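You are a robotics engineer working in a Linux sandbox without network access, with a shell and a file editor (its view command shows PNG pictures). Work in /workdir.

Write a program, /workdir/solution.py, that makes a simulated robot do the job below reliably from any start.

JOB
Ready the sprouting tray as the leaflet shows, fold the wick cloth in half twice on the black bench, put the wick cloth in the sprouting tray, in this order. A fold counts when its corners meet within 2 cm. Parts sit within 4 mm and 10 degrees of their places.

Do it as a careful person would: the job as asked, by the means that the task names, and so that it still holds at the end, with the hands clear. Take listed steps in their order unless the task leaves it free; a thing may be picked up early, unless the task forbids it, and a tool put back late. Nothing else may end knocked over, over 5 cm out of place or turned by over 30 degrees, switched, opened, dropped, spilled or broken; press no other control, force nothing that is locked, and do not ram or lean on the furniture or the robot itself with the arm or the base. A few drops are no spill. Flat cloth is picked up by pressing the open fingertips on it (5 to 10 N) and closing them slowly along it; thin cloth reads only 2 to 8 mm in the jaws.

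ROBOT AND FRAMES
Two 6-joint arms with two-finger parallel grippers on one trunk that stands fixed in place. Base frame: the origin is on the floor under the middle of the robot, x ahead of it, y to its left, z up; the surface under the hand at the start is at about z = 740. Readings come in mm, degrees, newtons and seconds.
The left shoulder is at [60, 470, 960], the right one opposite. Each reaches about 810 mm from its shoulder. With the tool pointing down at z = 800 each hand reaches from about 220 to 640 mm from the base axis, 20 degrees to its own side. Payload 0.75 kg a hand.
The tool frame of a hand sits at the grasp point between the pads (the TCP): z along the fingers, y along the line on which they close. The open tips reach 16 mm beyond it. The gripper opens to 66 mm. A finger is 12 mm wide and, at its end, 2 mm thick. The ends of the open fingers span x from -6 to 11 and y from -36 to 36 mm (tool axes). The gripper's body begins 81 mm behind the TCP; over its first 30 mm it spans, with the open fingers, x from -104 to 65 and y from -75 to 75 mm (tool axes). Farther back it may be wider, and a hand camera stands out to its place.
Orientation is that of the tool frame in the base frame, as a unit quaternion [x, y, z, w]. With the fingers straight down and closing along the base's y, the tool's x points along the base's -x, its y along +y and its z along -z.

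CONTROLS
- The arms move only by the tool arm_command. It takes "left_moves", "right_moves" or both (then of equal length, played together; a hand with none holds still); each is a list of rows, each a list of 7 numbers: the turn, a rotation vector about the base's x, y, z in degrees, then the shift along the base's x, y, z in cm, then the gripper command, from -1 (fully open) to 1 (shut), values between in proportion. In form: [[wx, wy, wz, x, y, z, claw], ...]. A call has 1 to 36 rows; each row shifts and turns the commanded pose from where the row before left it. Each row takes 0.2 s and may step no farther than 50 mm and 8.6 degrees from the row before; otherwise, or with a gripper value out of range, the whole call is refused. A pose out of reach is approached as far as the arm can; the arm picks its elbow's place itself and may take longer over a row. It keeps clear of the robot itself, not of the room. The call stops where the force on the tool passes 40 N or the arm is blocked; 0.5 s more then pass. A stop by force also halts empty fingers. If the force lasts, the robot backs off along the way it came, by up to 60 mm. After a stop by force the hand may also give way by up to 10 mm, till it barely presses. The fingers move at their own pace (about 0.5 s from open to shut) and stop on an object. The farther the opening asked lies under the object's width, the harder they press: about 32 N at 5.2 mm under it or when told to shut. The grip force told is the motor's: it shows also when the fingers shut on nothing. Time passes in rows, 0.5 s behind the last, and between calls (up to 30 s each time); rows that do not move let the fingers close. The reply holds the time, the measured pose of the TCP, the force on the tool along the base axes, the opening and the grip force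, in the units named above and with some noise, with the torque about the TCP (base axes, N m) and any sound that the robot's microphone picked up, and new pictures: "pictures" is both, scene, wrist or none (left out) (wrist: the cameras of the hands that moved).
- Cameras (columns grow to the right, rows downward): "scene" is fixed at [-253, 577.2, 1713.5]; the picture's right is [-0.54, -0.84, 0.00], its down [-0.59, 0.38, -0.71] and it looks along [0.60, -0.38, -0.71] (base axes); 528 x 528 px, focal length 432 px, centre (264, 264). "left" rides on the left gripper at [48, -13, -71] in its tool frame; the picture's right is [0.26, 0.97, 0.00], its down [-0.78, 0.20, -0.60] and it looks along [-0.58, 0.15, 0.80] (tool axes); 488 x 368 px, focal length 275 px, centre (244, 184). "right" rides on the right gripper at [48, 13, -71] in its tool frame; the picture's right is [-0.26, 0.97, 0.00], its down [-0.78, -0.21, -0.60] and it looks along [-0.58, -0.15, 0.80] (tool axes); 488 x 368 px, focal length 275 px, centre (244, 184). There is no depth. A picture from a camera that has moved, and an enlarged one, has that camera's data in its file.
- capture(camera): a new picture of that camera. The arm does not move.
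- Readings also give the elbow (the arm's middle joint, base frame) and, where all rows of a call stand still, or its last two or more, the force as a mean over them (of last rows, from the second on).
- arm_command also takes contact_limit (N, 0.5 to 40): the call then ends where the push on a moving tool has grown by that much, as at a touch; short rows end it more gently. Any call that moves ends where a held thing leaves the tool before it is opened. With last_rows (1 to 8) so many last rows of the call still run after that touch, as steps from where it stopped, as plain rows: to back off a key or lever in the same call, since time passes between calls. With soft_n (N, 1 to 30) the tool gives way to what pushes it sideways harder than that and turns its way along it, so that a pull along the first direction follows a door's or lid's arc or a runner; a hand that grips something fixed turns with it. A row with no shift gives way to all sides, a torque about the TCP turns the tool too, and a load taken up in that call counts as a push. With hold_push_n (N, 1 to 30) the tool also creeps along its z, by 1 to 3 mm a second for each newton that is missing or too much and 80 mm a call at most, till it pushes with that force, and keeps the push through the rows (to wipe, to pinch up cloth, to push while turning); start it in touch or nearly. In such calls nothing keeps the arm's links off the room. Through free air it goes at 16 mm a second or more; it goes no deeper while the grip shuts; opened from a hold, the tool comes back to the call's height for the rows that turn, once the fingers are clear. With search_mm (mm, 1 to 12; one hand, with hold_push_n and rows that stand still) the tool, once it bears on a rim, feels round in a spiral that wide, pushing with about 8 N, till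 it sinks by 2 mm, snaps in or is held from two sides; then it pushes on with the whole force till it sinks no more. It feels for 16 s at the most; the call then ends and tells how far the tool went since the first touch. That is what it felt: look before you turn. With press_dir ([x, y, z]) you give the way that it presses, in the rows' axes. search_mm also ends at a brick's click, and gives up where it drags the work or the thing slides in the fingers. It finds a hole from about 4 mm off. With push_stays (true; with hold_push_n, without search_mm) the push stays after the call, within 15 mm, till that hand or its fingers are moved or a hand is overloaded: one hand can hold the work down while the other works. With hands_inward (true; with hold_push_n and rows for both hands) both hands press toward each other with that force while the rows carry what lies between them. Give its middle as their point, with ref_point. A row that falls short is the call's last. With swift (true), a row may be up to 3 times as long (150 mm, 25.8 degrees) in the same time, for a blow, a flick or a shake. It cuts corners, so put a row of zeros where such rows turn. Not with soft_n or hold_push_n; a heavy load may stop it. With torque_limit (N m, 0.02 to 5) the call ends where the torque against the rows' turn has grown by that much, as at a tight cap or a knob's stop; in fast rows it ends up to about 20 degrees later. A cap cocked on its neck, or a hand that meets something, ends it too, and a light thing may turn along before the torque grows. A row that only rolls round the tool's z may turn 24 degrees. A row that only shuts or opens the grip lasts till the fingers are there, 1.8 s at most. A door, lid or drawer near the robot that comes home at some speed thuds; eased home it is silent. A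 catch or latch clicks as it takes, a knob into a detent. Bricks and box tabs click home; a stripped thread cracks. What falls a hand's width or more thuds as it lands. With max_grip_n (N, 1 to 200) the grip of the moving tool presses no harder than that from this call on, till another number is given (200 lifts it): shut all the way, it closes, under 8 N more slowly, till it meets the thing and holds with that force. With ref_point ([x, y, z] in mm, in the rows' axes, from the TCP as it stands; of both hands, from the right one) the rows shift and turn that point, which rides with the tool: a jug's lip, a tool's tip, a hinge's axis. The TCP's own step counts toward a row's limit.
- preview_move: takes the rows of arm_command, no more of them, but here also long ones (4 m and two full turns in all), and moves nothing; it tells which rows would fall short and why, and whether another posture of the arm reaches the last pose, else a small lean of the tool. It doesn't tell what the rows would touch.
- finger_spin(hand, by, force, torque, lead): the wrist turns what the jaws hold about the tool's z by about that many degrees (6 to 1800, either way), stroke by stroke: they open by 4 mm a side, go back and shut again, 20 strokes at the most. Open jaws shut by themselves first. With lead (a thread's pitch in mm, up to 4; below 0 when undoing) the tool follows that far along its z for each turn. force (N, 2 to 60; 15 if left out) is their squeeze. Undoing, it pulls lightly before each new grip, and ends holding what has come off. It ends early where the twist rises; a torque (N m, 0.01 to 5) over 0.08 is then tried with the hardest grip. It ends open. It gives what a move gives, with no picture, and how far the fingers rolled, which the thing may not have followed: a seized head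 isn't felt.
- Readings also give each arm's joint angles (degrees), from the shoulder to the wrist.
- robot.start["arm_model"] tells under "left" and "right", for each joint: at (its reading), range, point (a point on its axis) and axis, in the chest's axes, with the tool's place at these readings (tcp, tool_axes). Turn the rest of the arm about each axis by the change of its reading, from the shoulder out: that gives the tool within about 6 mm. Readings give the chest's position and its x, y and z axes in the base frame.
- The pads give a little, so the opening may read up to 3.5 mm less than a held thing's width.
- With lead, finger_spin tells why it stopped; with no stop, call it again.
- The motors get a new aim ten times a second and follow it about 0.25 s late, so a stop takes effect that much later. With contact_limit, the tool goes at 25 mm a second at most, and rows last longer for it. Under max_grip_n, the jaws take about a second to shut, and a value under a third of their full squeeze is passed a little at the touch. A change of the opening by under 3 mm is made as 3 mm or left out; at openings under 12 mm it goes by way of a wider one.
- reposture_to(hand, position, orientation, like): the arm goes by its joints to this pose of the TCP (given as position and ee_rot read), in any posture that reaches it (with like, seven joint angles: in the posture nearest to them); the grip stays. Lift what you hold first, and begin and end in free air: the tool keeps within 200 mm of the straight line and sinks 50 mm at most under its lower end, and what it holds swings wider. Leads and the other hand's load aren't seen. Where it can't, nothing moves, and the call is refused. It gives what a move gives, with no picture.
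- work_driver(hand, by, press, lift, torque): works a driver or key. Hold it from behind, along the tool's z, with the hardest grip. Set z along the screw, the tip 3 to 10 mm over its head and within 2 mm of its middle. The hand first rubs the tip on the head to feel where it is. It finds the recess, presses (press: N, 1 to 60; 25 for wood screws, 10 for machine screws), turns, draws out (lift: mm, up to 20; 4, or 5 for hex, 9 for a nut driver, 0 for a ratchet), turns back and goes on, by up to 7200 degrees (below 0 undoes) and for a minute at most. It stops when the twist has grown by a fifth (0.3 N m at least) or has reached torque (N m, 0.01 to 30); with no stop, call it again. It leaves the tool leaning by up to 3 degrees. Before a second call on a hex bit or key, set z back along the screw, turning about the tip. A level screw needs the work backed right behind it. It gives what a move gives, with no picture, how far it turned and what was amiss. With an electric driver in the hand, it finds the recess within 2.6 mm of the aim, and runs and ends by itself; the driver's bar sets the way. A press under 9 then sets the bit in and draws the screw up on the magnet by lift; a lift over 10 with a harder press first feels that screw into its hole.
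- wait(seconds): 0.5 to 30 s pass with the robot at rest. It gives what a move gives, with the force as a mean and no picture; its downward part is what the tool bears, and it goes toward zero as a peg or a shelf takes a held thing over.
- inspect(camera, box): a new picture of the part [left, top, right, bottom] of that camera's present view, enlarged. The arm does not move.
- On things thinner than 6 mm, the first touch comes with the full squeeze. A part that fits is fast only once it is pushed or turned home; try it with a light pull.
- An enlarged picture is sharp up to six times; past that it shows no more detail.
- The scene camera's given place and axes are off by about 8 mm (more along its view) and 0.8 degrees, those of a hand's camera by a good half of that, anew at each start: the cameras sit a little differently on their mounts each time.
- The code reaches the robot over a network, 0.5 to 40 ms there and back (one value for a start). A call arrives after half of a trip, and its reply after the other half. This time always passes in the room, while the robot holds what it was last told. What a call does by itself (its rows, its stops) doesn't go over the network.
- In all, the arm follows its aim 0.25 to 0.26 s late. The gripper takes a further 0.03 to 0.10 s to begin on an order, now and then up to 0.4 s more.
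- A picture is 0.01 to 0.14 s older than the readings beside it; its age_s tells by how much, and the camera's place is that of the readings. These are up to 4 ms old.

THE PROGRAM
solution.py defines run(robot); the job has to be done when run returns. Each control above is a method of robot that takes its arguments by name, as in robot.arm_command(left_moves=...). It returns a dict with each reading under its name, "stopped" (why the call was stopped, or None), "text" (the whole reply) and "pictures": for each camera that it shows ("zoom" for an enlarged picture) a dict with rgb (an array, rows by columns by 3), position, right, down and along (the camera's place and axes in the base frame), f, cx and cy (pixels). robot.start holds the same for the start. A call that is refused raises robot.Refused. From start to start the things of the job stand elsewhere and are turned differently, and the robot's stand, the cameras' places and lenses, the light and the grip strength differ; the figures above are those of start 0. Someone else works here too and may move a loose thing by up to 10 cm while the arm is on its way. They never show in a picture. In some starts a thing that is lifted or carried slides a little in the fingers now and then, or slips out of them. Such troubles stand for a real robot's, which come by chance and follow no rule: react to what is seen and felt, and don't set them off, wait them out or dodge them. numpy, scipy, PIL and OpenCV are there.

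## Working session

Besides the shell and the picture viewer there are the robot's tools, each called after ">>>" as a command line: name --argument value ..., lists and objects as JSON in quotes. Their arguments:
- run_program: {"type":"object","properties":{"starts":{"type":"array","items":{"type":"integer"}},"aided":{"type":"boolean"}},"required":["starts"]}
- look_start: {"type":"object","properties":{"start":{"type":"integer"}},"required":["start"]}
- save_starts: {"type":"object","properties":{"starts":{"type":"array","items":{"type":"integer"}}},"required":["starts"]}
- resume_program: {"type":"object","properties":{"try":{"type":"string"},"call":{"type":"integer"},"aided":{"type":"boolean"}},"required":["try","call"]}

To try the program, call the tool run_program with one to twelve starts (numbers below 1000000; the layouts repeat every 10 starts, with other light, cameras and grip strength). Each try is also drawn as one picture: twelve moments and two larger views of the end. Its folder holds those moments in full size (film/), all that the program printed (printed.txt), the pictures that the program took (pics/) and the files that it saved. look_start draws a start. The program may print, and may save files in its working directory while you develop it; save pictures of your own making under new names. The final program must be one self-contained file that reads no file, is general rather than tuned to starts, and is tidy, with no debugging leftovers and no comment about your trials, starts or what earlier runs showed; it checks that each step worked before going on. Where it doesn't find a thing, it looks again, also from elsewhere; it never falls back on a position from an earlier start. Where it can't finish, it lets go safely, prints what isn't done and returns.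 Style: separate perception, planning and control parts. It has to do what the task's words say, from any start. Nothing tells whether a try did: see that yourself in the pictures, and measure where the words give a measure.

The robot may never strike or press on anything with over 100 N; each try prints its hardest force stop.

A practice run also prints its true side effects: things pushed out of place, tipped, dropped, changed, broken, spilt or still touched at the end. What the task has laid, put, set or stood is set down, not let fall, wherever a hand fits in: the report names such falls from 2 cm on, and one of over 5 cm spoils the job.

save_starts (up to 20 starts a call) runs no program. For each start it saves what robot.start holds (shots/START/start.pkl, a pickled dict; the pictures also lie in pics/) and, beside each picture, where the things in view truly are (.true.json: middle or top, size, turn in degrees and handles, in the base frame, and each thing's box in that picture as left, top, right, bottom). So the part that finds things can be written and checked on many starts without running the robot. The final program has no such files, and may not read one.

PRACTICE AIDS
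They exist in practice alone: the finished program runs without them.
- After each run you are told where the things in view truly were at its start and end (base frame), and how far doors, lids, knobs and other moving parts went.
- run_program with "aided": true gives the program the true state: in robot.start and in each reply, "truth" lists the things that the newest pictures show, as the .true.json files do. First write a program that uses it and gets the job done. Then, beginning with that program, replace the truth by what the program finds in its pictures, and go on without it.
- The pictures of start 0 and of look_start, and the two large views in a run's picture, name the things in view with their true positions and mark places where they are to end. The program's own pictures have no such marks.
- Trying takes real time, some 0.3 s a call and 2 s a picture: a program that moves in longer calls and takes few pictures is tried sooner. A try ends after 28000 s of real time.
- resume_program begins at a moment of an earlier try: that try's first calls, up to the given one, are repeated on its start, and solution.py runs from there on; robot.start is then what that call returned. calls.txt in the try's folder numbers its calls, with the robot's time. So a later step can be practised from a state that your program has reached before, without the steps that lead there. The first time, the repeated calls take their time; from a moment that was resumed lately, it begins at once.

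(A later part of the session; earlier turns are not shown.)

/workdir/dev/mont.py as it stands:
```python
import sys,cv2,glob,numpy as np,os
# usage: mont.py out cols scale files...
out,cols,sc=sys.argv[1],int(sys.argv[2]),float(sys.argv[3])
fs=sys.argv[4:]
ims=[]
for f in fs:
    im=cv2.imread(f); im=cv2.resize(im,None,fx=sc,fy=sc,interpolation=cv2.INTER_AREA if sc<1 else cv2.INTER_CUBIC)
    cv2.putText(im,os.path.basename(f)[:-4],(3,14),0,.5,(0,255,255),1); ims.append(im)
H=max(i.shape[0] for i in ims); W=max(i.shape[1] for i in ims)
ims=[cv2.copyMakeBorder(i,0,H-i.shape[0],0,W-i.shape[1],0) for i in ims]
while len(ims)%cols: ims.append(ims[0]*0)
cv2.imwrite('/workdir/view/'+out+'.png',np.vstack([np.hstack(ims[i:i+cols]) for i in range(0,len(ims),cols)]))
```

```bash
cd /workdir; ls runs | tail -2; R=runs/$(ls runs | tail -1); cat $R/notes.txt | grep -v "== done" | cut -c1-130; tail -3 $R/calls.txt
```

```text
013_start3
014_start3
[58 0s] == feeder2
[60 90s]   locate socket block [-1.5 -2.1  0.5 -0.3  0.2 -0.7] 49 1.00
[62 92s]   locate socket block [-0.6  1.9  0.7  0.   0.2  0. ] 134 0.99
[64 96s] settled True [ 0.3 -0.7 -0.7  0.1  0.   0.4]
[65 98s] drip feeder gripped 30.40 [ 1.9  0.1 -0.3  0.4 -0.2 -0. ]
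[67 100s]   held [ 1.6  0.2  1.7 -0.1 -1.6 -0.1] 68 0.74
[69 104s]   held [-0.2  0.   0.4 -0.1 -0.3 -0. ] 89 0.97
[69 104s]   locate sprouting tray [-1.3 -0.7 -0.1 -0.1  0.3  0.1] 144 0.99
[71 106s]   held [-0.3 -0.1  0.4 -0.2 -0.2 -0. ] 73 0.79
[71 106s]   locate sprouting tray [ 0.6  0.4 -0.1  0.  -0.6  0. ] 105 0.83
[76 112s] settled True [-0.8  0.2 -1.5 -0.   0.5 -0.3]
[77 113s]   down [ 0.3  0.8 11.9 -0.   0.2  0.3] [ 0.7 -0.7  2.9]
[78 114s]   down [-0.3  0.3  2.5 -0.1 -0.1  0.9] [-2.4 -1.5  7.9]
[82 118s]   locate sprouting tray [-0.8  0.   0.1  0.1  1.   0.2] 238 0.94
[82 118s] seated (array([ 0. ,  0.2,  0.2,  0.1, -0.1, -0. ]), 86, 0.8865979381443299)
[82 118s] == red
[84 122s]   locate socket block [ 1.1 -2.9 -1.   0.1 -0.7  0.1] 269 0.90
[86 123s]   locate socket block [ 0.6  0.4  0.6  0.2  0.1 -0.6] 209 0.81
[87 125s] settled True [-0.1  0.6 -0.1 -0.  -0.   0.5]
[88 127s] dial thermometer gripped 28.40 [ 0.7  1.  -0.3  0.2  0.1 -0.2]
[90 129s]   held [ 0.5  0.4 -1.1 -0.1 -0.2 -0. ] 82 0.94
[92 133s]   held [-0.2 -0.4  0.2 -0.1 -0.1  0. ] 77 0.89
[92 133s]   locate sprouting tray [ 1.4  1.1 -0.6  0.3 -0.3  0.3] 90 0.95
[94 135s]   held [-0.3  0.  -0.1  0.   0.4 -0. ] 80 0.92
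[94 135s]   locate sprouting tray [-0.8 -0.7  1.2 -0.5  0.1 -0.3] 122 0.85
[99 139s] settled True [-0.5  1.   1.6  0.2  0.5  0.3]
[100 141s]   down [ 1.1  1.2 11.9  0.4 -0.   0.5] [2.  1.1 3.4]
[101 142s]   down [ 0.5  0.8 -0.7  0.5 -0.5  0.6] [2.3 1.3 3. ]
[105 146s]   locate sprouting tray [-1.2 -0.2  0.3 -0.1 -0.  -0. ] 197 0.75
[105 146s] seated (array([ 0.3,  0.3, -1.4,  0.2, -0.2,  0.2]), 71, 1.0)
[105 146s] == purple
[107 150s]   locate socket block [-2.1 -0.4 -1.2 -0.1  0.3  1.2] 184 0.94
[109 152s]   locate socket block [ 1.2 -0.6 -0.9  0.2 -0.4  0.7] 142 0.89
[110 154s] settled True [-1.3 -0.1  2.2 -0.1 -0.1  0.2]
[111 155s] moisture meter gripped 28.40 [-0.5 -0.7  0.8 -0.1 -0.4  0.2]
[113 157s]   held [ 1.8  0.2  1.6  2.8 -3.   0. ] 80 0.92
[115 162s]   held [ 0.   0.   0.1 -0.1 -0.1  0. ] 78 0.91
[115 162s]   locate sprouting tray [ 0.8 -0.  -1.8  0.7 -0.1  0.1] 99 0.99
[117 165s]   held [-0.  -0.  -0.   0.1  0.  -0. ] 77 0.89
[117 165s]   locate sprouting tray [ 1.9  0.1  0.7 -0.4 -0.2 -0.1] 85 0.92
[119 167s] settled True [-0.7 -0.  -0.9  0.3  0.2 -0.2]
[120 168s]   down [ 4.8  1.7 18.7  0.5 -1.   0.3] [0.  1.3 7.2]
[121 169s]   down [ 7.   0.3 18.1  0.4 -2.7  1. ] [ 2.   0.7 13.1]
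[124 172s]   held [-1.8  1.3  0.1  2.2  3.  -0.1] 72 0.85
[124 172s]   locate sprouting tray [-2.1 -0.6 -0.6 -0.1  0.5  0.1] 86 0.98
[125 173s] settled True [ 0.   0.6 -1.4  0.   0.2  0.4]
[126 174s]   down [ 1.3 -1.1 13.4 -0.  -0.   0.5] [-0.2  0.7  2.9]
[127 176s]   down [ 0.9 -1.   0.9 -0.3 -0.2  0.5] [ 1.7 -1.2  2.7]
[131 180s]   locate sprouting tray [-0.7  0.9  0.8  0.2 -0.5  0.1] 196 0.81
[131 180s] seated (array([ 0.3, -0.3, -1.4,  0.5,  0.3,  0.2]), 72, 0.972972972972973)
[131 180s] == stake
[133 184s]   locate socket block [-0.2  3.1  0.8 -0.1  0.5  1.6] 114 0.98
[135 185s]   locate socket block [ 0.4 -0.4 -0.3  0.  -0.2  0.1] 107 0.96
[138 189s] settled True [ 1.1 -1.  -0.4  0.1  0.5 -0.4]
[139 190s] name stake gripped 28.80 [ 0.2 -0.7 -0.2  0.1  0.9 -0.4]
[141 193s]   held [ 2.8  0.1 -1.2  1.7 -1.4 -0.8] 49 0.89
[143 196s]   held [-0.2  0.1  0.3  0.1 -0.7 -0.3] 46 0.85
[143 196s]   locate sprouting tray [ 0.9 -0.1 -0.8 -0.2 -0.5  0.2] 267 0.95
[145 198s]   held [-0.7  0.2  1.5 -0.1 -1.1 -0.1] 38 0.73
[145 198s]   locate sprouting tray [ 0.   0.3 -0.1  0.6  0.2  0.2] 143 0.82
[146 200s] settled True [ 0.6  0.4  1.3  0.2 -0.3 -0.4]
[147 202s]   down [ 1.1 -0.  11.4  0.2 -0.2 -0.4] [-1.3  0.7  2.6]
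[148 203s]   down [ 1.1 -0.2 -1.   0.2  0.  -0.3] [-0.2 -0.3  5.7]
[152 207s]   locate sprouting tray [-0.6 -0.3  0.4 -0.6  0.1 -0.2] 266 0.83
[152 207s] seated (array([ 0. ,  0.1, -1.4,  0. ,  0.9,  0.1]), 35, 1.0)
[152 207s] == return
[156 214s]   locate socket block [ 1.8  2.2  0.2  0.  -0.   0. ] 64 1.00
[158 216s]   locate socket block [ 1.5 -0.3 -0.3 -0.   0.2 -0.1] 58 0.97
[162 221s] rack gripped 47.60 [ 0.2  0.2 -1.3  0.1  0.1  0.1]
[163 223s] rack lifted [ 6.  -1.8  2.1  0.3 -1.2 -0.5] [  6.9 -12.7  -8.9]
[164 228s] rack carried [-2.7 -1.9  4.8 -1.5  1.5  0.7] [-9.7  3.3 -1.6]
[165 230s] rack low [-1.2  1.   4.9  0.1 -0.  -0.8] [ 0.5  1.3 -0.6]
[166 230s] rack down [-1.8  1.1  0.1  0.5  0.5 -0.1] [-11.9   7.8   8.7]
[169 234s]   locate socket block [-1.8  1.2  0.4 -0.1  0.6 -0. ] 61 1.00
167 232.4 s arm_command
168 234.2 s arm_command
169 234.2 s capture
```

```bash
cd /workdir && cat runs/006_start0/solution.py | tail -45 && ls runs/006_start0/pics | grep -v json | tr '\n' ' ' && P=runs/006_start0/pics && python3 dev/mont.py a 3 1 $(ls $P/*zoom.png)
```

```text
                for h in rows: s.cmd[h]=s.pose(h)
                break
        return o
    def both(s,G,step=35,ang=7,**k):
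        n=1
        for h,(p,R) in G.items():
            p0,R0=s.cmd[h]; n=max(n,int(np.ceil(np.linalg.norm(p-p0)/step)),int(np.ceil(Rot.from_matrix(R@R0.T).magnitude()*57.3/ang)))
        P={}
        for h,(p,R) in G.items():
            p0,R0=s.cmd[h]; w=Rot.from_matrix(R@R0.T).as_rotvec()
            P[h]=[(p0+(p-p0)*t,Rot.from_rotvec(w*t).as_matrix()@R0,s.grip[h]) for t in np.arange(1,n+1)/n]
        return s.path(P,**k)
    def zoom(s,X,r):
        p=s.r.start['pictures']['scene'] if 'scene' in s.r.start['pictures'] else s.call('capture',camera='scene')['pictures']['scene']
        d=np.array(X)-p['position']; z=d@p['along']; c=np.array([d@p['right'],d@p['down']])/z*p['f']+[p['cx'],p['cy']]; h=p['f']*r/z
        return s.call('inspect',camera='scene',box=[int(c[0]-h),int(c[1]-h),int(c[0]+h),int(c[1]+h)])
def gw(w): return 1-w/33.
def cloth(o):
    t=things(o).get('wick cloth')
    return t and (np.array(t['own_corners']).astype(int).tolist(),t['top_z'],t['lies_open'])
def pinch(b,h,w,push=7):
    o=b.to(h,b.cmd[h][0]+[0,0,-45],b.cmd[h][1],step=5,contact_limit=6); print(h,'touch',b.pose(h)[0],o[h+'_ft_force'])
    rows=[[0,0,0,0,0,0,gw(w)]]*3+[[0,0,0,0,0,0,float(g)] for g in np.linspace(gw(w),1,12)]
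    o=b.call('arm_command',**{h+'_moves':rows},hold_push_n=push,press_dir=[0,0,-1],pictures='wrist'); b.grip[h]=1; b.cmd[h]=b.pose(h)
    print(o['text'][:0],o['stopped'],b.pose(h)[0],o[h+'_ft_force'],o[h+'_width'],o['time_s'],[l for l in o['text'].split('\n') if not l.startswith(('left','right','chest'))])
def run(robot):
    b=Bot2(robot); T=things(robot.start)
    c=np.array(T['wick cloth']['own_corners']); w=36
    R=tool_R(0,35); A={'left':c[3]+[-15,-25,0],'right':c[2]+[-15,25,0]}; B={'left':c[0]+[15,-25,0],'right':c[1]+[15,25,0]}
    b.grip={h:gw(w) for h in A}
    b.both({h:(A[h]+[-80,0,200],R) for h in A})
    b.both({h:(A[h]+[-9,0,45],R) for h in A},pictures='wrist')
    for h in A: pinch(b,h,w)
    b.zoom([480,-50,760],260)
    P0={h:b.pose(h)[0] for h in A}
    def at(h,t):
        return P0[h]+(B[h]-A[h])*(1-np.cos(np.pi*t))/2+[0,0,110*np.sin(np.pi*t)+12*t]
    for a in range(4):
        o=b.path({h:[(at(h,t),R,1) for t in (a+np.arange(1,7)/6)/4] for h in A},pictures='wrist' if a%2==0 else 'none')
        o=b.zoom([480,-50,760],260); print(cloth(o),b.pose('left')[0],b.pose('right')[0],b.last['left_width'],b.last['right_width'])
    b.path({h:[(b.cmd[h][0],R,g) for g in np.linspace(1,gw(30),5)] for h in A})
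    b.both({h:(b.cmd[h][0]+[-40,0,80],R) for h in A},step=15)
    b.both({h:(b.cmd[h][0]+[0,150 if h=='left' else -150,120],tool_R(0,0)) for h in A},pictures='wrist')
    o=b.zoom([480,-50,760],260); print(cloth(o))
    save()
000_left.png 000_right.png 000_scene.png 002_left.png 002_right.png 005_left.png 008_right.png 010_zoom.png 011_left.png 011_right.png 012_zoom.png 014_zoom.png 015_left.png 015_right.png 017_zoom.png 019_zoom.png 023_left.png 023_right.png 024_zoom.png 
```

View /workdir/view/a.png

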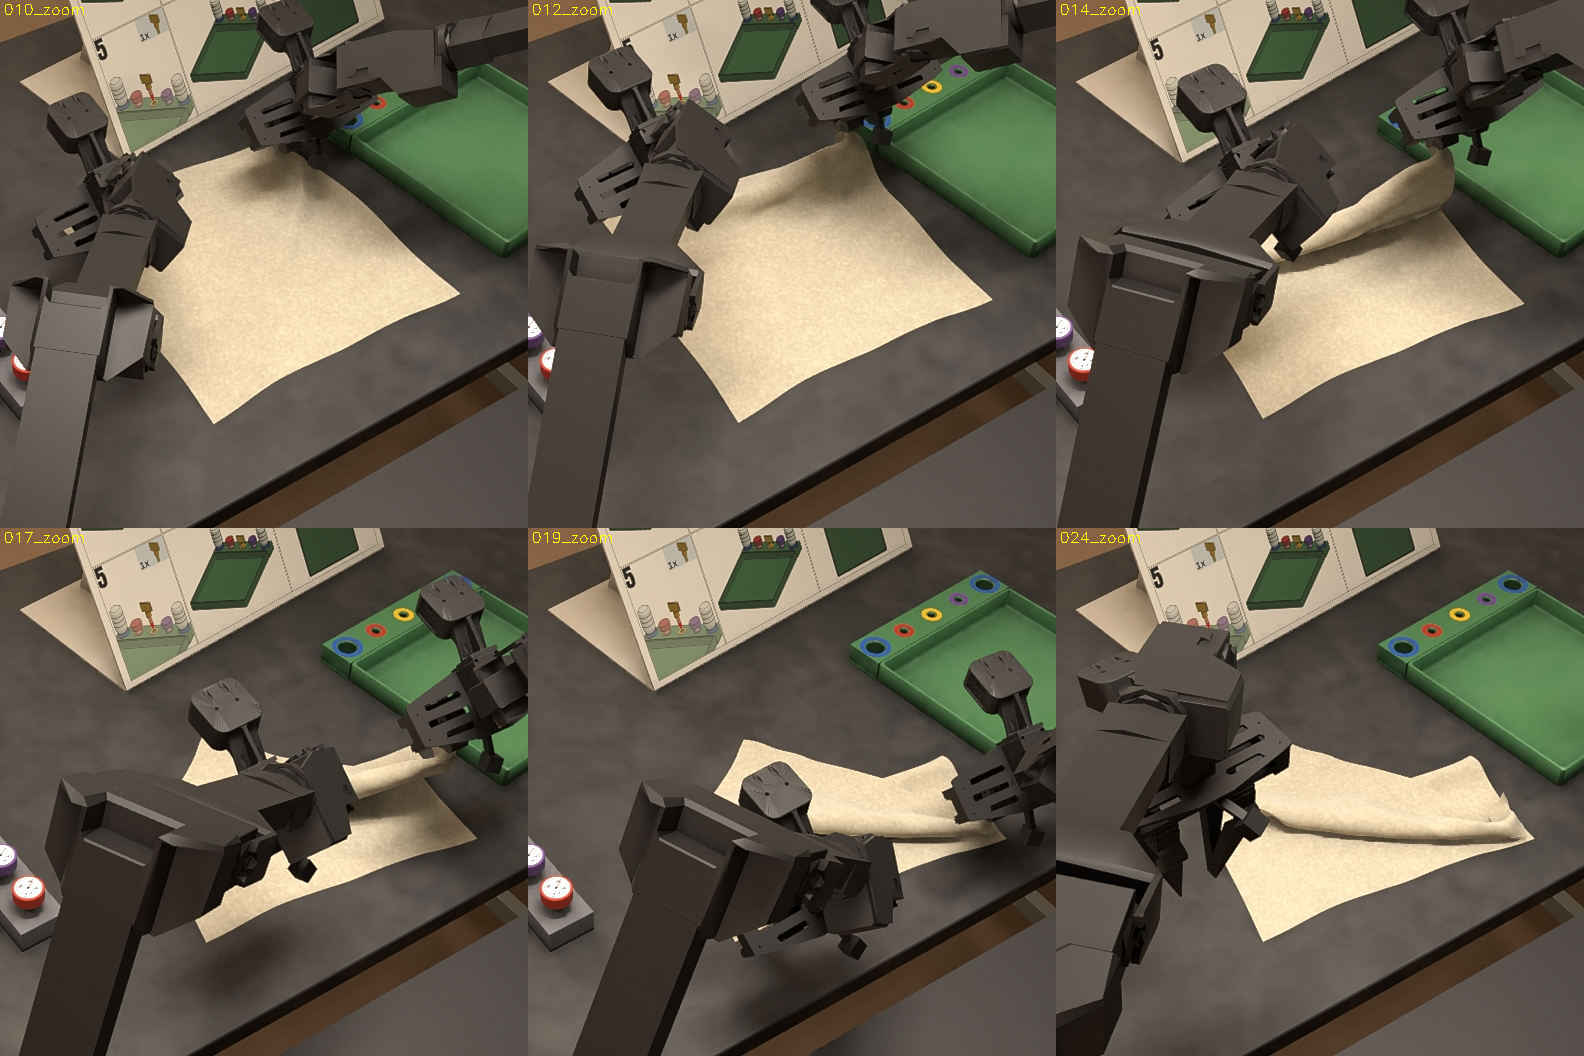

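```bash
cd /workdir && ls && wc -l src/*.py dev/*.py && cat src/00_geometry.py src/10_model.py
```

```text
dev
pics
runs
shots
solution.py
src
start0
view
   107 src/00_geometry.py
   120 src/10_model.py
   328 src/20_vision.py
   192 src/30_things.py
   174 src/50_control.py
    62 src/60_plan.py
   233 src/70_parts.py
    40 src/90_run.py
    13 dev/a1.py
    20 dev/a10.py
    14 dev/a11.py
    14 dev/a2.py
    44 dev/a3.py
    32 dev/a4.py
    16 dev/a5.py
    68 dev/a6.py
    12 dev/a7.py
    25 dev/a8.py
    13 dev/a9.py
    85 dev/base.py
    11 dev/cam.py
     2 dev/cfg.py
    12 dev/cmd.py
    12 dev/cmd2.py
    63 dev/debug.py
    24 dev/dims.py
    21 dev/dims2.py
     7 dev/dims3.py
    39 dev/dims4.py
    19 dev/e1.py
    23 dev/e2.py
    16 dev/e3.py
    25 dev/e4.py
    13 dev/e5.py
    11 dev/e6.py
    29 dev/fit.py
    31 dev/kin.py
  1256 dev/lib.py
    12 dev/mont.py
    10 dev/t1.py
    14 dev/t2.py
    44 dev/util.py
    14 dev/x1.py
  3320 total
"""Ready the sprouting tray, fold the wick cloth twice and lay it in the tray.

Lengths are in mm, angles in degrees, poses are 4x4 matrices in the base frame.
The file has five parts: geometry, the robot's model, perception, control, and
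the planning and steps of the job.
"""
from dataclasses import dataclass, field

import cv2
import numpy as np
from scipy.ndimage import gaussian_filter1d
from scipy.optimize import least_squares
from scipy.spatial.transform import Rotation


class Trouble(Exception):
    """A step could not be done."""


# ============================================================================
# Geometry
# ============================================================================

BENCH_Z = 740.0
UP = np.array([0.0, 0.0, 1.0])


def unit(v):
    v = np.asarray(v, float)
    return v / np.maximum(np.linalg.norm(v, axis=-1, keepdims=True), 1e-12)


def wrap(angle):
    return (angle + 180.0) % 360.0 - 180.0


def heading(azimuth):
    return np.array([np.cos(np.radians(azimuth)), np.sin(np.radians(azimuth)), 0.0])


def azimuth_of(v):
    return float(np.degrees(np.arctan2(v[1], v[0])))


def angle_between(a, b):
    return float(np.degrees(np.arccos(np.clip(unit(a) @ unit(b), -1.0, 1.0))))


def rotation(vector):
    """Rotation matrix of a rotation vector given in degrees."""
    return cv2.Rodrigues(np.radians(np.asarray(vector, float)))[0]


def rotation_vector(matrix):
    return Rotation.from_matrix(matrix).as_rotvec(degrees=True)


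def frame(axes=None, origin=(0.0, 0.0, 0.0)):
    pose = np.eye(4)
    if axes is not None:
        pose[:3, :3] = axes
    pose[:3, 3] = origin
    return pose


def level_frame(origin, yaw):
    return frame(rotation([0, 0, yaw]), origin)


def inverse(pose):
    return frame(pose[:3, :3].T, -pose[:3, :3].T @ pose[:3, 3])


def carry(pose, points):
    """Points given in a frame, expressed in that frame's parent."""
    return np.asarray(points, float) @ pose[:3, :3].T + pose[:3, 3]


def shifted(pose, shift):
    return frame(pose[:3, :3], pose[:3, 3] + shift)


def nudged(pose, step):
    """The pose shifted by step[:3] and turned about its origin by step[3:]."""
    return frame(rotation(step[3:]) @ pose[:3, :3], pose[:3, 3] + step[:3])


def turned(pose, vector, pivot):
    turn = rotation(vector)
    return frame(turn, pivot - turn @ pivot) @ pose


def difference(pose, base):
    """The step that nudges base into pose."""
    return np.r_[pose[:3, 3] - base[:3, 3], rotation_vector(pose[:3, :3] @ base[:3, :3].T)]


def yaw_of(pose):
    return azimuth_of(pose[:3, 0])


def tool_pose(point, azimuth, tilt):
    """Fingers down, leaning by tilt toward the azimuth, and closing across it."""
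    axes = rotation([0, 0, azimuth]) @ rotation([0, -tilt, 0]) @ np.diag([-1.0, 1.0, -1.0])
    return frame(axes, point)


# ============================================================================
# The robot's model: kinematics and the errors of its readings
# ============================================================================

FULL_OPENING = 66.0
FINGERTIP = np.array([3.0, 0.0, 15.5])      # middle of the fingers' end, tool frame
PAD = np.array([2.0, 0.0, 5.0])             # where the pads bear on a part


class ArmModel:
    """Tells where a hand and its camera truly are, given what the motors read."""

    JOINTS = [0, 1, 3, 4, 5, 6]
    OFFSET_SPREAD = np.array([0.7, 2.0, 2.0, 2.5, 3.0, 2.5])
    BEND_SPREAD = np.array([1.0, 1.0])
    MOUNT_TURN_SPREAD = 0.3

    def __init__(self, start, side):
        data = start["arm_model"][side]
        chest = np.array(start["chest position"], float)
        self.home = np.array(data["at"], float)[self.JOINTS]
        self.limits = np.array(data["range"], float)[self.JOINTS]
        self.points = np.array(data["point"], float)[self.JOINTS] + chest
        self.axes = unit(np.array(data["axis"], float)[self.JOINTS])
        axes = Rotation.from_matrix(np.array(data["tool_axes"]).T).as_matrix()
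        self.tool = frame(axes, data["tcp"] + chest)
        self.shoulder = self.points[1]
        self.hand_length = np.linalg.norm(self.tool[:3, 3] - self.points[4])
        self.arm_length = (np.linalg.norm(self.points[2] - self.points[1])
                           + np.linalg.norm(self.points[4] - self.points[2]))
        self.errors = np.zeros(8)
        self.mount = np.eye(4)

    def forward(self, joints, with_jacobian=False):
        pose, axes, points = np.eye(4), [], []
        for axis, point, angle in zip(self.axes, self.points, joints - self.home):
            axes.append(pose[:3, :3] @ axis)
            points.append(carry(pose, point))
            turn = rotation(axis * angle)
            pose = pose @ frame(turn, point - turn @ point)
        pose = pose @ self.tool
        if not with_jacobian:
            return pose
        linear = np.radians(np.cross(axes, pose[:3, 3] - points))
        return pose, np.vstack([linear.T, np.transpose(axes)])

    def solve(self, pose, joints):
        """The joint angles for a pose, in the posture nearest to the given one."""
        weights = np.array([1.0, 1.0, 1.0, 3.0, 3.0, 3.0])
        joints = np.array(joints, float)
        for _ in range(60):
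            now, jacobian = self.forward(joints, True)
            miss = difference(pose, now) * weights
            if np.abs(miss).max() < 0.01:
                break
            jacobian = jacobian * weights[:, None]
            step = np.linalg.solve(jacobian.T @ jacobian + 0.01 * np.eye(6), jacobian.T @ miss)
            joints += step * min(1.0, 12.0 / np.abs(step).max())
        return joints

    def refined(self, joints, pose):
        """Joint angles that agree best with their own rounded readings and with the tool's."""
        now, jacobian = self.forward(joints, True)
        weights = np.array([0.5, 0.5, 0.5, 0.7, 0.7, 0.7])
        jacobian = jacobian * weights[:, None]
        return joints + np.linalg.solve(jacobian.T @ jacobian + np.eye(6), jacobian.T @ (difference(pose, now) * weights))

    def joint_errors(self, joints, errors):
        """Fixed offsets, and the bend of shoulder and elbow under their weight."""
        upper = np.sin(np.radians(joints[1] + 11.0))
        fore = np.sin(np.radians(joints[1] + joints[2]))
        bend = np.zeros(6)
        bend[1] = errors[6] * (0.6 * upper + 0.4 * fore)
        bend[2] = errors[7] * fore
        return errors[:6] + bend

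    def true_pose(self, joints, errors=None):
        errors = self.errors if errors is None else errors
        return self.forward(joints + self.joint_errors(joints, errors))

    def reading_for(self, pose, joints):
        """The joint readings at which the tool truly has this pose."""
        true = self.solve(pose, joints + self.joint_errors(joints, self.errors))
        for _ in range(2):
            joints = true - self.joint_errors(joints, self.errors)
        return joints

    def spare_reach(self, pose):
        """How much farther the arm could stretch with the tool in this pose."""
        wrist = pose[:3, 3] - self.hand_length * pose[:3, 2]
        return self.arm_length - np.linalg.norm(wrist - self.shoulder)

    def calibrate(self, sightings):
        """Fit the errors to sightings of one thing that stands still on the bench.

        Returns the thing's pose and the worst remaining misfit, in standard deviations.
        """
        play = np.diag(np.array([0.8, 0.8, 0.8, 0.2, 0.2, 0.2]) ** 2)
        whiten = [np.linalg.cholesky(np.linalg.inv(s.covariance + play)).T for s in sightings]
        seen = [inverse(s.picture.camera) @ s.pose for s in sightings]
        last = sightings[-1].pose
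        spread = np.r_[self.OFFSET_SPREAD, self.BEND_SPREAD, [self.MOUNT_TURN_SPREAD] * 3]

        def turned_mount(x):
            return frame(rotation(x[8:11]), FINGERTIP) @ frame(None, -FINGERTIP) @ self.mount

        def thing(x):
            return level_frame([last[0, 3] + x[11], last[1, 3] + x[12], BENCH_Z], yaw_of(last) + x[13])

        def misfit(x):
            mount, place = turned_mount(x), thing(x)
            parts = [w @ difference(self.true_pose(s.picture.joints, x[:8]) @ mount @ relative, place)
                     for s, relative, w in zip(sightings, seen, whiten)]
            return np.concatenate(parts + [x[:11] / spread])

        best = least_squares(misfit, np.r_[self.errors, np.zeros(6)], loss="soft_l1", f_scale=2.0)
        self.errors, self.mount = best.x[:8], turned_mount(best.x)
        return thing(best.x), float(np.abs(best.fun).max())
```

```bash
cd /workdir && cat src/20_vision.py
```

```text
# ============================================================================
# Perception: pictures, and fitting solids to their edges
# ============================================================================

def colour_features(rgb):
    """Two measures of tint that do not depend on the light's strength, and brightness."""
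    r, g, b = np.moveaxis(np.log(np.asarray(rgb, np.float32) + 12.0), -1, 0)
    return np.stack([r - g, b - (r + g) / 2, (r + g + b) / 6], -1)


class Picture:
    """A picture, with the pose that its camera is believed to have."""

    def __init__(self, data, camera=None):
        self.rgb = np.ascontiguousarray(data["rgb"], dtype=np.uint8)
        self.colours = self.rgb.astype(np.float32)
        self.focal = float(data["f"])
        self.centre = np.array([data["cx"], data["cy"]], float)
        self.size = np.array(self.rgb.shape[1::-1])
        self.camera = stated_camera(data) if camera is None else camera
        self.tool = None
        self.joints = None
        self.hidden = np.zeros(self.rgb.shape[:2], np.uint8)

    @property
    def eye(self):
        return self.camera[:3, 3]

    def project(self, points):
        local = (np.asarray(points, float) - self.eye) @ self.camera[:3, :3]
        return local[..., :2] / np.maximum(local[..., 2:], 1.0) * self.focal + self.centre

    def scale_at(self, point):
        """Pixels per mm."""
        return self.focal / np.linalg.norm(point - self.eye)

    def rays(self, pixels):
        flat = (np.asarray(pixels, float) - self.centre) / self.focal
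        return unit(np.concatenate([flat, np.ones_like(flat[..., :1])], -1) @ self.camera[:3, :3].T)

    def on_level(self, pixels, z):
        """Where the pixels' rays meet a level plane; very far off if they do not."""
        rays = self.rays(pixels)
        return self.eye + rays * ((z - self.eye[2]) / np.minimum(rays[..., 2], -1e-3))[..., None]

    def lookup(self, image, pixels):
        column, row = np.moveaxis(np.clip(pixels, 0, self.size - 1).astype(int), -1, 0)
        return image[row, column]

    def shows(self, pixels, margin=2.0):
        inside = np.all((pixels > margin) & (pixels < self.size - margin), -1)
        return inside & (self.lookup(self.hidden, pixels) == 0)

    def sample(self, pixels):
        """Colours at a two-dimensional array of pixels."""
        grid = (pixels - 0.5).astype(np.float32)
        return cv2.remap(self.colours, grid[..., 0], grid[..., 1], cv2.INTER_LINEAR,
                         borderMode=cv2.BORDER_REPLICATE)

    def hide_fingers(self, opening):
        for sign in (1, -1):
            corners = []
            for height, margin in ((-1.0, 1.2), (25.0, 1.8), (45.0, 4.0), (68.0, 9.0)):
                for x in (7.8 + 0.205 * height + margin, -1.9 - 0.365 * height - margin):
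                    for y in (-0.8, 2.4 + 0.43 * height + margin):
                        corners.append([x, sign * (opening / 2 + y), FINGERTIP[2] - height])
            pixels = np.clip(self.project(carry(self.tool, corners)), -20000, 20000)
            cv2.fillConvexPoly(self.hidden, cv2.convexHull(pixels.astype(np.int32)), 1)


def stated_camera(data):
    axes = np.stack([data["right"], data["down"], data["along"]], 1)
    return frame(Rotation.from_matrix(axes).as_matrix(), data["position"])


def stated_tool(reply, side):
    return frame(Rotation.from_quat(reply[side + "_ee_rot"]).as_matrix(), reply[side + "_position"])


COLOURS = {
    "red": (205, 55, 40), "purple": (120, 65, 150), "yellow": (230, 180, 40),
    "blue": (45, 90, 175), "green": (75, 130, 75), "white": (240, 240, 240),
    "clear": (150, 150, 150), "grey": (120, 120, 120), "metal": (np.nan, np.nan, np.nan),
}


@dataclass
class Solid:
    """A box between two corners, or the upright cylinder inside that box.

    Its edges are looked for only in pictures with at least the given scale, in
    pixels per mm. A solid of no colour only hides what is behind it.
    """
    low: np.ndarray
    high: np.ndarray
    colour: str
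    round: bool = False
    scale: float = 0.0
    pose: np.ndarray = field(default_factory=lambda: np.eye(4))

    def placed(self, pose, traced=True):
        return Solid(self.low, self.high, self.colour, self.round, self.scale if traced else np.inf, pose @ self.pose)

    def hit(self, eye, rays):
        """Distance along each ray to the solid (inf for a miss), and the face that it meets."""
        start = carry(inverse(self.pose), eye)
        rays = rays @ self.pose[:3, :3] + 1e-12
        a, b = (self.low - start) / rays, (self.high - start) / rays
        near, far = np.minimum(a, b), np.maximum(a, b)
        if self.round:
            offset = (start - (self.low + self.high) / 2)[:2]
            square = (rays[:, :2] ** 2).sum(1)
            middle = -(rays[:, :2] @ offset) / square
            spread = middle ** 2 - (offset @ offset - ((self.high[0] - self.low[0]) / 2) ** 2) / square
            half = np.where(spread > 0, np.sqrt(np.abs(spread)), -1.0)
            near[:, :2], far[:, :2] = (middle - half)[:, None], (middle + half)[:, None]
        enter = near.max(1)
        return np.where((enter < far.min(1)) & (enter > 0), enter, np.inf), near.argmax(1)

    def edges(self, eye):
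        """Points on the edges and on the outline, each with the edge's direction."""
        middle, size = (self.low + self.high) / 2, self.high - self.low
        points, directions = [], []

        def add_line(start, direction, length):
            count = int(np.clip(length / 2.5, 2, 30))
            along = (np.arange(count) + 0.5) / count * length
            points.append(start + along[:, None] * direction)
            directions.append(np.tile(direction, (count, 1)))

        if self.round:
            radius = size[0] / 2
            angles = np.linspace(0, 2 * np.pi, int(16 + 1.5 * radius), endpoint=False)
            spokes = np.stack([np.cos(angles), np.sin(angles), 0 * angles], 1)
            for z in ([self.high[2]] if size[2] < 1 else [self.low[2], self.high[2]]):
                points.append([middle[0], middle[1], z] + radius * spokes)
                directions.append(np.cross(UP, spokes))
            offset = carry(inverse(self.pose), eye) - middle
            if size[2] >= 1 and np.hypot(*offset[:2]) > radius:
                grazing = np.degrees(np.arccos(radius / np.hypot(*offset[:2])))
                for sign in (1, -1):
                    foot = middle - UP * size[2] / 2 + radius * heading(azimuth_of(offset) + sign * grazing)
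                    add_line(foot, UP, size[2])
        else:
            for axis in np.flatnonzero(size > 5):
                for corner in ((0, 0), (0, 1), (1, 0), (1, 1)):
                    add_line(self.low + np.insert(corner, axis, 0) * size, np.eye(3)[axis], size[axis])
        return carry(self.pose, np.vstack(points)), np.vstack(directions) @ self.pose[:3, :3].T


def box(x, y, z, colour):
    low, high = np.array([x, y, z], float).T
    return Solid(low, high, colour)


def cylinder(radius, z, colour, at=(0.0, 0.0), scale=0.0):
    low = np.array([at[0] - radius, at[1] - radius, z[0]], float)
    high = np.array([at[0] + radius, at[1] + radius, z[1]], float)
    return Solid(low, high, colour, True, scale)


def first_hits(solids, eye, rays):
    """For each ray the index of the nearest solid (-1 for none), its face and its distance."""
    hits = [solid.hit(eye, rays) for solid in solids]
    distances, faces = np.array([h[0] for h in hits]), np.array([h[1] for h in hits])
    nearest, each = distances.argmin(0), np.arange(len(rays))
    distance = distances[nearest, each]
    return np.where(np.isfinite(distance), nearest, -1), faces[nearest, each], distance


def image_normals(picture, points, directions):
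    pixels = picture.project(points)
    along = unit(picture.project(points + 0.05 * directions) - pixels)
    return pixels, np.stack([-along[:, 1], along[:, 0]], 1)


def visible_edges(picture, solids):
    """Edge points that the picture should show, with their direction and change of colour."""
    traced = [(i, *s.edges(picture.eye)) for i, s in enumerate(solids)
              if s.colour and picture.scale_at(carry(s.pose, (s.low + s.high) / 2)) > s.scale]
    owner = np.concatenate([np.full(len(points), i) for i, points, _ in traced])
    points, directions = np.vstack([t[1] for t in traced]), np.vstack([t[2] for t in traced])
    pixels, normals = image_normals(picture, points, directions)
    distance = np.linalg.norm(points - picture.eye, axis=1)
    step = normals * (0.3 * picture.focal / distance)[:, None]
    (a, face_a, far_a), (b, face_b, far_b) = (
        first_hits(solids, picture.eye, picture.rays(pixels + sign * step)) for sign in (-1, 1))
    names = np.array([s.colour or "" for s in solids] + ["grey"])
    crease = (a == b) & (face_a != face_b) & (names[a] == "grey")
    keep = picture.shows(pixels) & ((a == owner) | (b == owner)) & (names[a] != "") & (names[b] != "")
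    keep &= crease | (names[a] != names[b]) | ((a < 0) != (b < 0))
    keep &= np.abs(np.minimum(far_a, far_b) - distance) < 4.0
    features = colour_features([COLOURS[name or "grey"] for name in names])
    features[-1, 2] = np.nan
    change = np.nan_to_num(features[b] - features[a])
    change[np.linalg.norm(change, axis=1) < 0.2] = 0.0
    return points[keep], directions[keep], unit(change[keep])


def find_edges(picture, pixels, normals, changes, reach):
    """Look along each normal for an edge of the expected kind: its offset, and whether there is one."""
    offsets = np.arange(-reach - 2.0, reach + 2.01, 0.5)
    profiles = picture.sample(pixels[:, None] + offsets[None, :, None] * normals[:, None])
    strength = np.linalg.norm(gaussian_filter1d(profiles, 1.8, axis=1, order=1), axis=-1)
    slopes = unit(gaussian_filter1d(colour_features(profiles), 2.2, axis=1, order=1))
    agreement = np.where(changes.any(1)[:, None], (slopes * changes[:, None]).sum(-1), 1.0)
    peak = (strength >= np.roll(strength, 1, 1)) & (strength > np.roll(strength, -1, 1))
    score = np.sqrt(strength) * peak * (agreement > 0.3) * agreement * np.exp(-0.5 * (offsets / reach) ** 2)
    score[:, np.abs(offsets) > reach] = 0.0
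    best, each = np.clip(score.argmax(1), 1, len(offsets) - 2), np.arange(len(pixels))
    before, top, after = (strength[each, best + k] for k in (-1, 0, 1))
    fine = np.clip(0.5 * (before - after) / np.minimum(before - 2 * top + after, -1e-6), -1, 1)
    offset = offsets[best] + 0.5 * fine
    found = (score[each, best] > 0) & (top > 1.5) & picture.shows(pixels + offset[:, None] * normals)
    return offset, found


@dataclass
class Sighting:
    """A thing's pose as fitted in one picture."""
    picture: Picture
    pose: np.ndarray
    covariance: np.ndarray
    matched: int
    share: float


def fit_pose(picture, edges_at, pose, spread, reaches, expected=None):
    """Move a pose till the edges that edges_at(pose) lists lie on those in the picture.

    spread tells how far it may lie from the expected pose, as six deviations
    or as their covariance; reaches are the searches' lengths in pixels.
    """
    expected = pose if expected is None else expected
    prior = np.linalg.inv(spread if np.ndim(spread) == 2 else np.diag(np.square(spread, dtype=float)))
    information, close = prior, np.zeros(1, bool)
    for reach in reaches:
        points, directions, changes = edges_at(pose)
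        if len(points) < 6:
            return Sighting(picture, pose, np.linalg.inv(prior), 0, 0.0)
        pixels, normals = image_normals(picture, points, directions)
        offset, found = find_edges(picture, pixels, normals, changes, reach)
        targets = pixels + offset[:, None] * normals
        local = carry(inverse(pose), points)

        def misses(trial):
            return ((picture.project(carry(trial, local)) - targets) * normals).sum(1)

        noise = max(0.8, reach / 3.0)
        for tolerance in (reach / 2.0, reach / 3.0, reach / 4.0):
            miss = misses(pose)
            jacobian = np.stack([(misses(nudged(pose, 0.01 * e)) - miss) / 0.01 for e in np.eye(6)], 1)
            weight = found / (1 + (miss / tolerance) ** 2) ** 2 / noise ** 2
            information = jacobian.T @ (weight[:, None] * jacobian) + prior
            pull = jacobian.T @ (weight * miss) + prior @ difference(pose, expected)
            pose = nudged(pose, -np.linalg.solve(information, pull))
        close = found & (np.abs(misses(pose)) < max(1.0, reach / 2.5))
    return Sighting(picture, pose, np.linalg.inv(information), int(close.sum()), float(close.mean()))


def fit_solids(picture, solids, pose, spread, reaches, others=(), expected=None):
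    """Fit a thing made of solids, with reaches in mm; others are placed solids that may hide it."""
    reaches = np.maximum(2.0, np.multiply(reaches, picture.scale_at(pose[:3, 3])))
    others = [solid.placed(np.eye(4), traced=False) for solid in others]

    def edges_at(trial):
        return visible_edges(picture, [solid.placed(trial) for solid in solids] + others)

    return fit_pose(picture, edges_at, pose, spread, reaches, expected)


def sweep(picture, solids, poses, shifts, step, others=()):
    """Each pose, moved by the shift with which its edges agree best with the picture; the best of them first."""
    blur = max(1.2, 0.65 * step * picture.scale_at(poses[0][:3, 3]))
    smooth = cv2.GaussianBlur(colour_features(picture.rgb), (0, 0), blur)
    down, across = (slope * blur for slope in np.gradient(smooth, axis=(0, 1)))
    others = [solid.placed(np.eye(4), traced=False) for solid in others]
    trials = []
    for pose in poses:
        edges = visible_edges(picture, [solid.placed(pose) for solid in solids] + others)
        points, directions, changes = (data[::1 + len(data) // 150] for data in edges)
        _, normals = image_normals(picture, points, directions)
        pixels = picture.project(points + shifts[:, None])
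        slopes = picture.lookup(across, pixels) * normals[:, :1] + picture.lookup(down, pixels) * normals[:, 1:]
        scores = np.where(changes.any(1), np.tanh((slopes * changes).sum(-1) / 0.07),
                          0.6 * np.tanh(np.abs(slopes[..., 2]) / 0.05))
        scores = (scores * picture.shows(pixels)).sum(1) * len(edges[0]) / max(len(points), 1)
        trials.append((scores.max(), shifted(pose, shifts[scores.argmax()])))
    return [pose for _, pose in sorted(trials, key=lambda trial: -trial[0])]


def grid(first, second, step):
    """Shifts a step apart that fill the parallelogram spanned by two vectors, either way."""
    a, b = (np.linspace(-1, 1, 2 * int(np.linalg.norm(v) / step) + 1)[:, None] * v for v in (first, second))
    return (a[:, None] + b).reshape(-1, 3)


def finger_edges(opening):
    """The fingertips' outline in the tool frame: points, and directions with the finger on one hand."""
    points, directions = [], []
    for sign in (1, -1):
        front, back = np.array([7.8, opening / 2, FINGERTIP[2]]), np.array([-1.9, opening / 2, FINGERTIP[2]])
        for start, line, first, last, count in (
                (front + [0, 2.4, 0], np.array([8.2, 17.15, -40.0]), 0.05, 0.7, 12),
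                (front, back - front, 0.15, 0.85, 6),
                (back, np.array([-14.6, 4.1, -40.0]), 0.05, 1.0, 14)):
            points.append((start + np.linspace(first, last, count)[:, None] * line) * [1, sign, 1])
            way = -1.0 if count == 12 else 1.0
            directions.append(np.tile(unit(line) * [1, sign, 1] * way * sign, (count, 1)))
    return np.vstack(points), np.vstack(directions)


def find_camera_mount(data, tool, opening):
    """The hand camera's true pose in the tool frame, from the fingertips in its picture."""
    picture = Picture(data, inverse(tool) @ stated_camera(data))
    points, directions = finger_edges(opening)
    _, normals = image_normals(picture, points, directions)
    shifts = np.mgrid[-14:14.1:1.0, -14:14.1:1.0, -15:15.1:2.5].reshape(3, -1).T @ picture.camera[:3, :3].T
    pixels = picture.project(points + shifts[:, None])
    light = cv2.GaussianBlur(colour_features(picture.rgb)[..., 2], (0, 0), 0.7)
    contrast = picture.lookup(light, pixels + 4 * normals) - picture.lookup(light, pixels - 4 * normals)
    guess = frame(None, shifts[np.clip(contrast, -0.25, 0.3).sum(1).argmax()])
    lighter = np.tile(UP, (len(points), 1))
    fit = fit_pose(picture, lambda pose: (carry(pose, points), directions @ pose[:3, :3].T, lighter),
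                   guess, [15, 15, 15, 0.5, 0.5, 0.5], (8, 5, 3, 2, 2), np.eye(4))
    return inverse(fit.pose) @ picture.camera, fit.share
```

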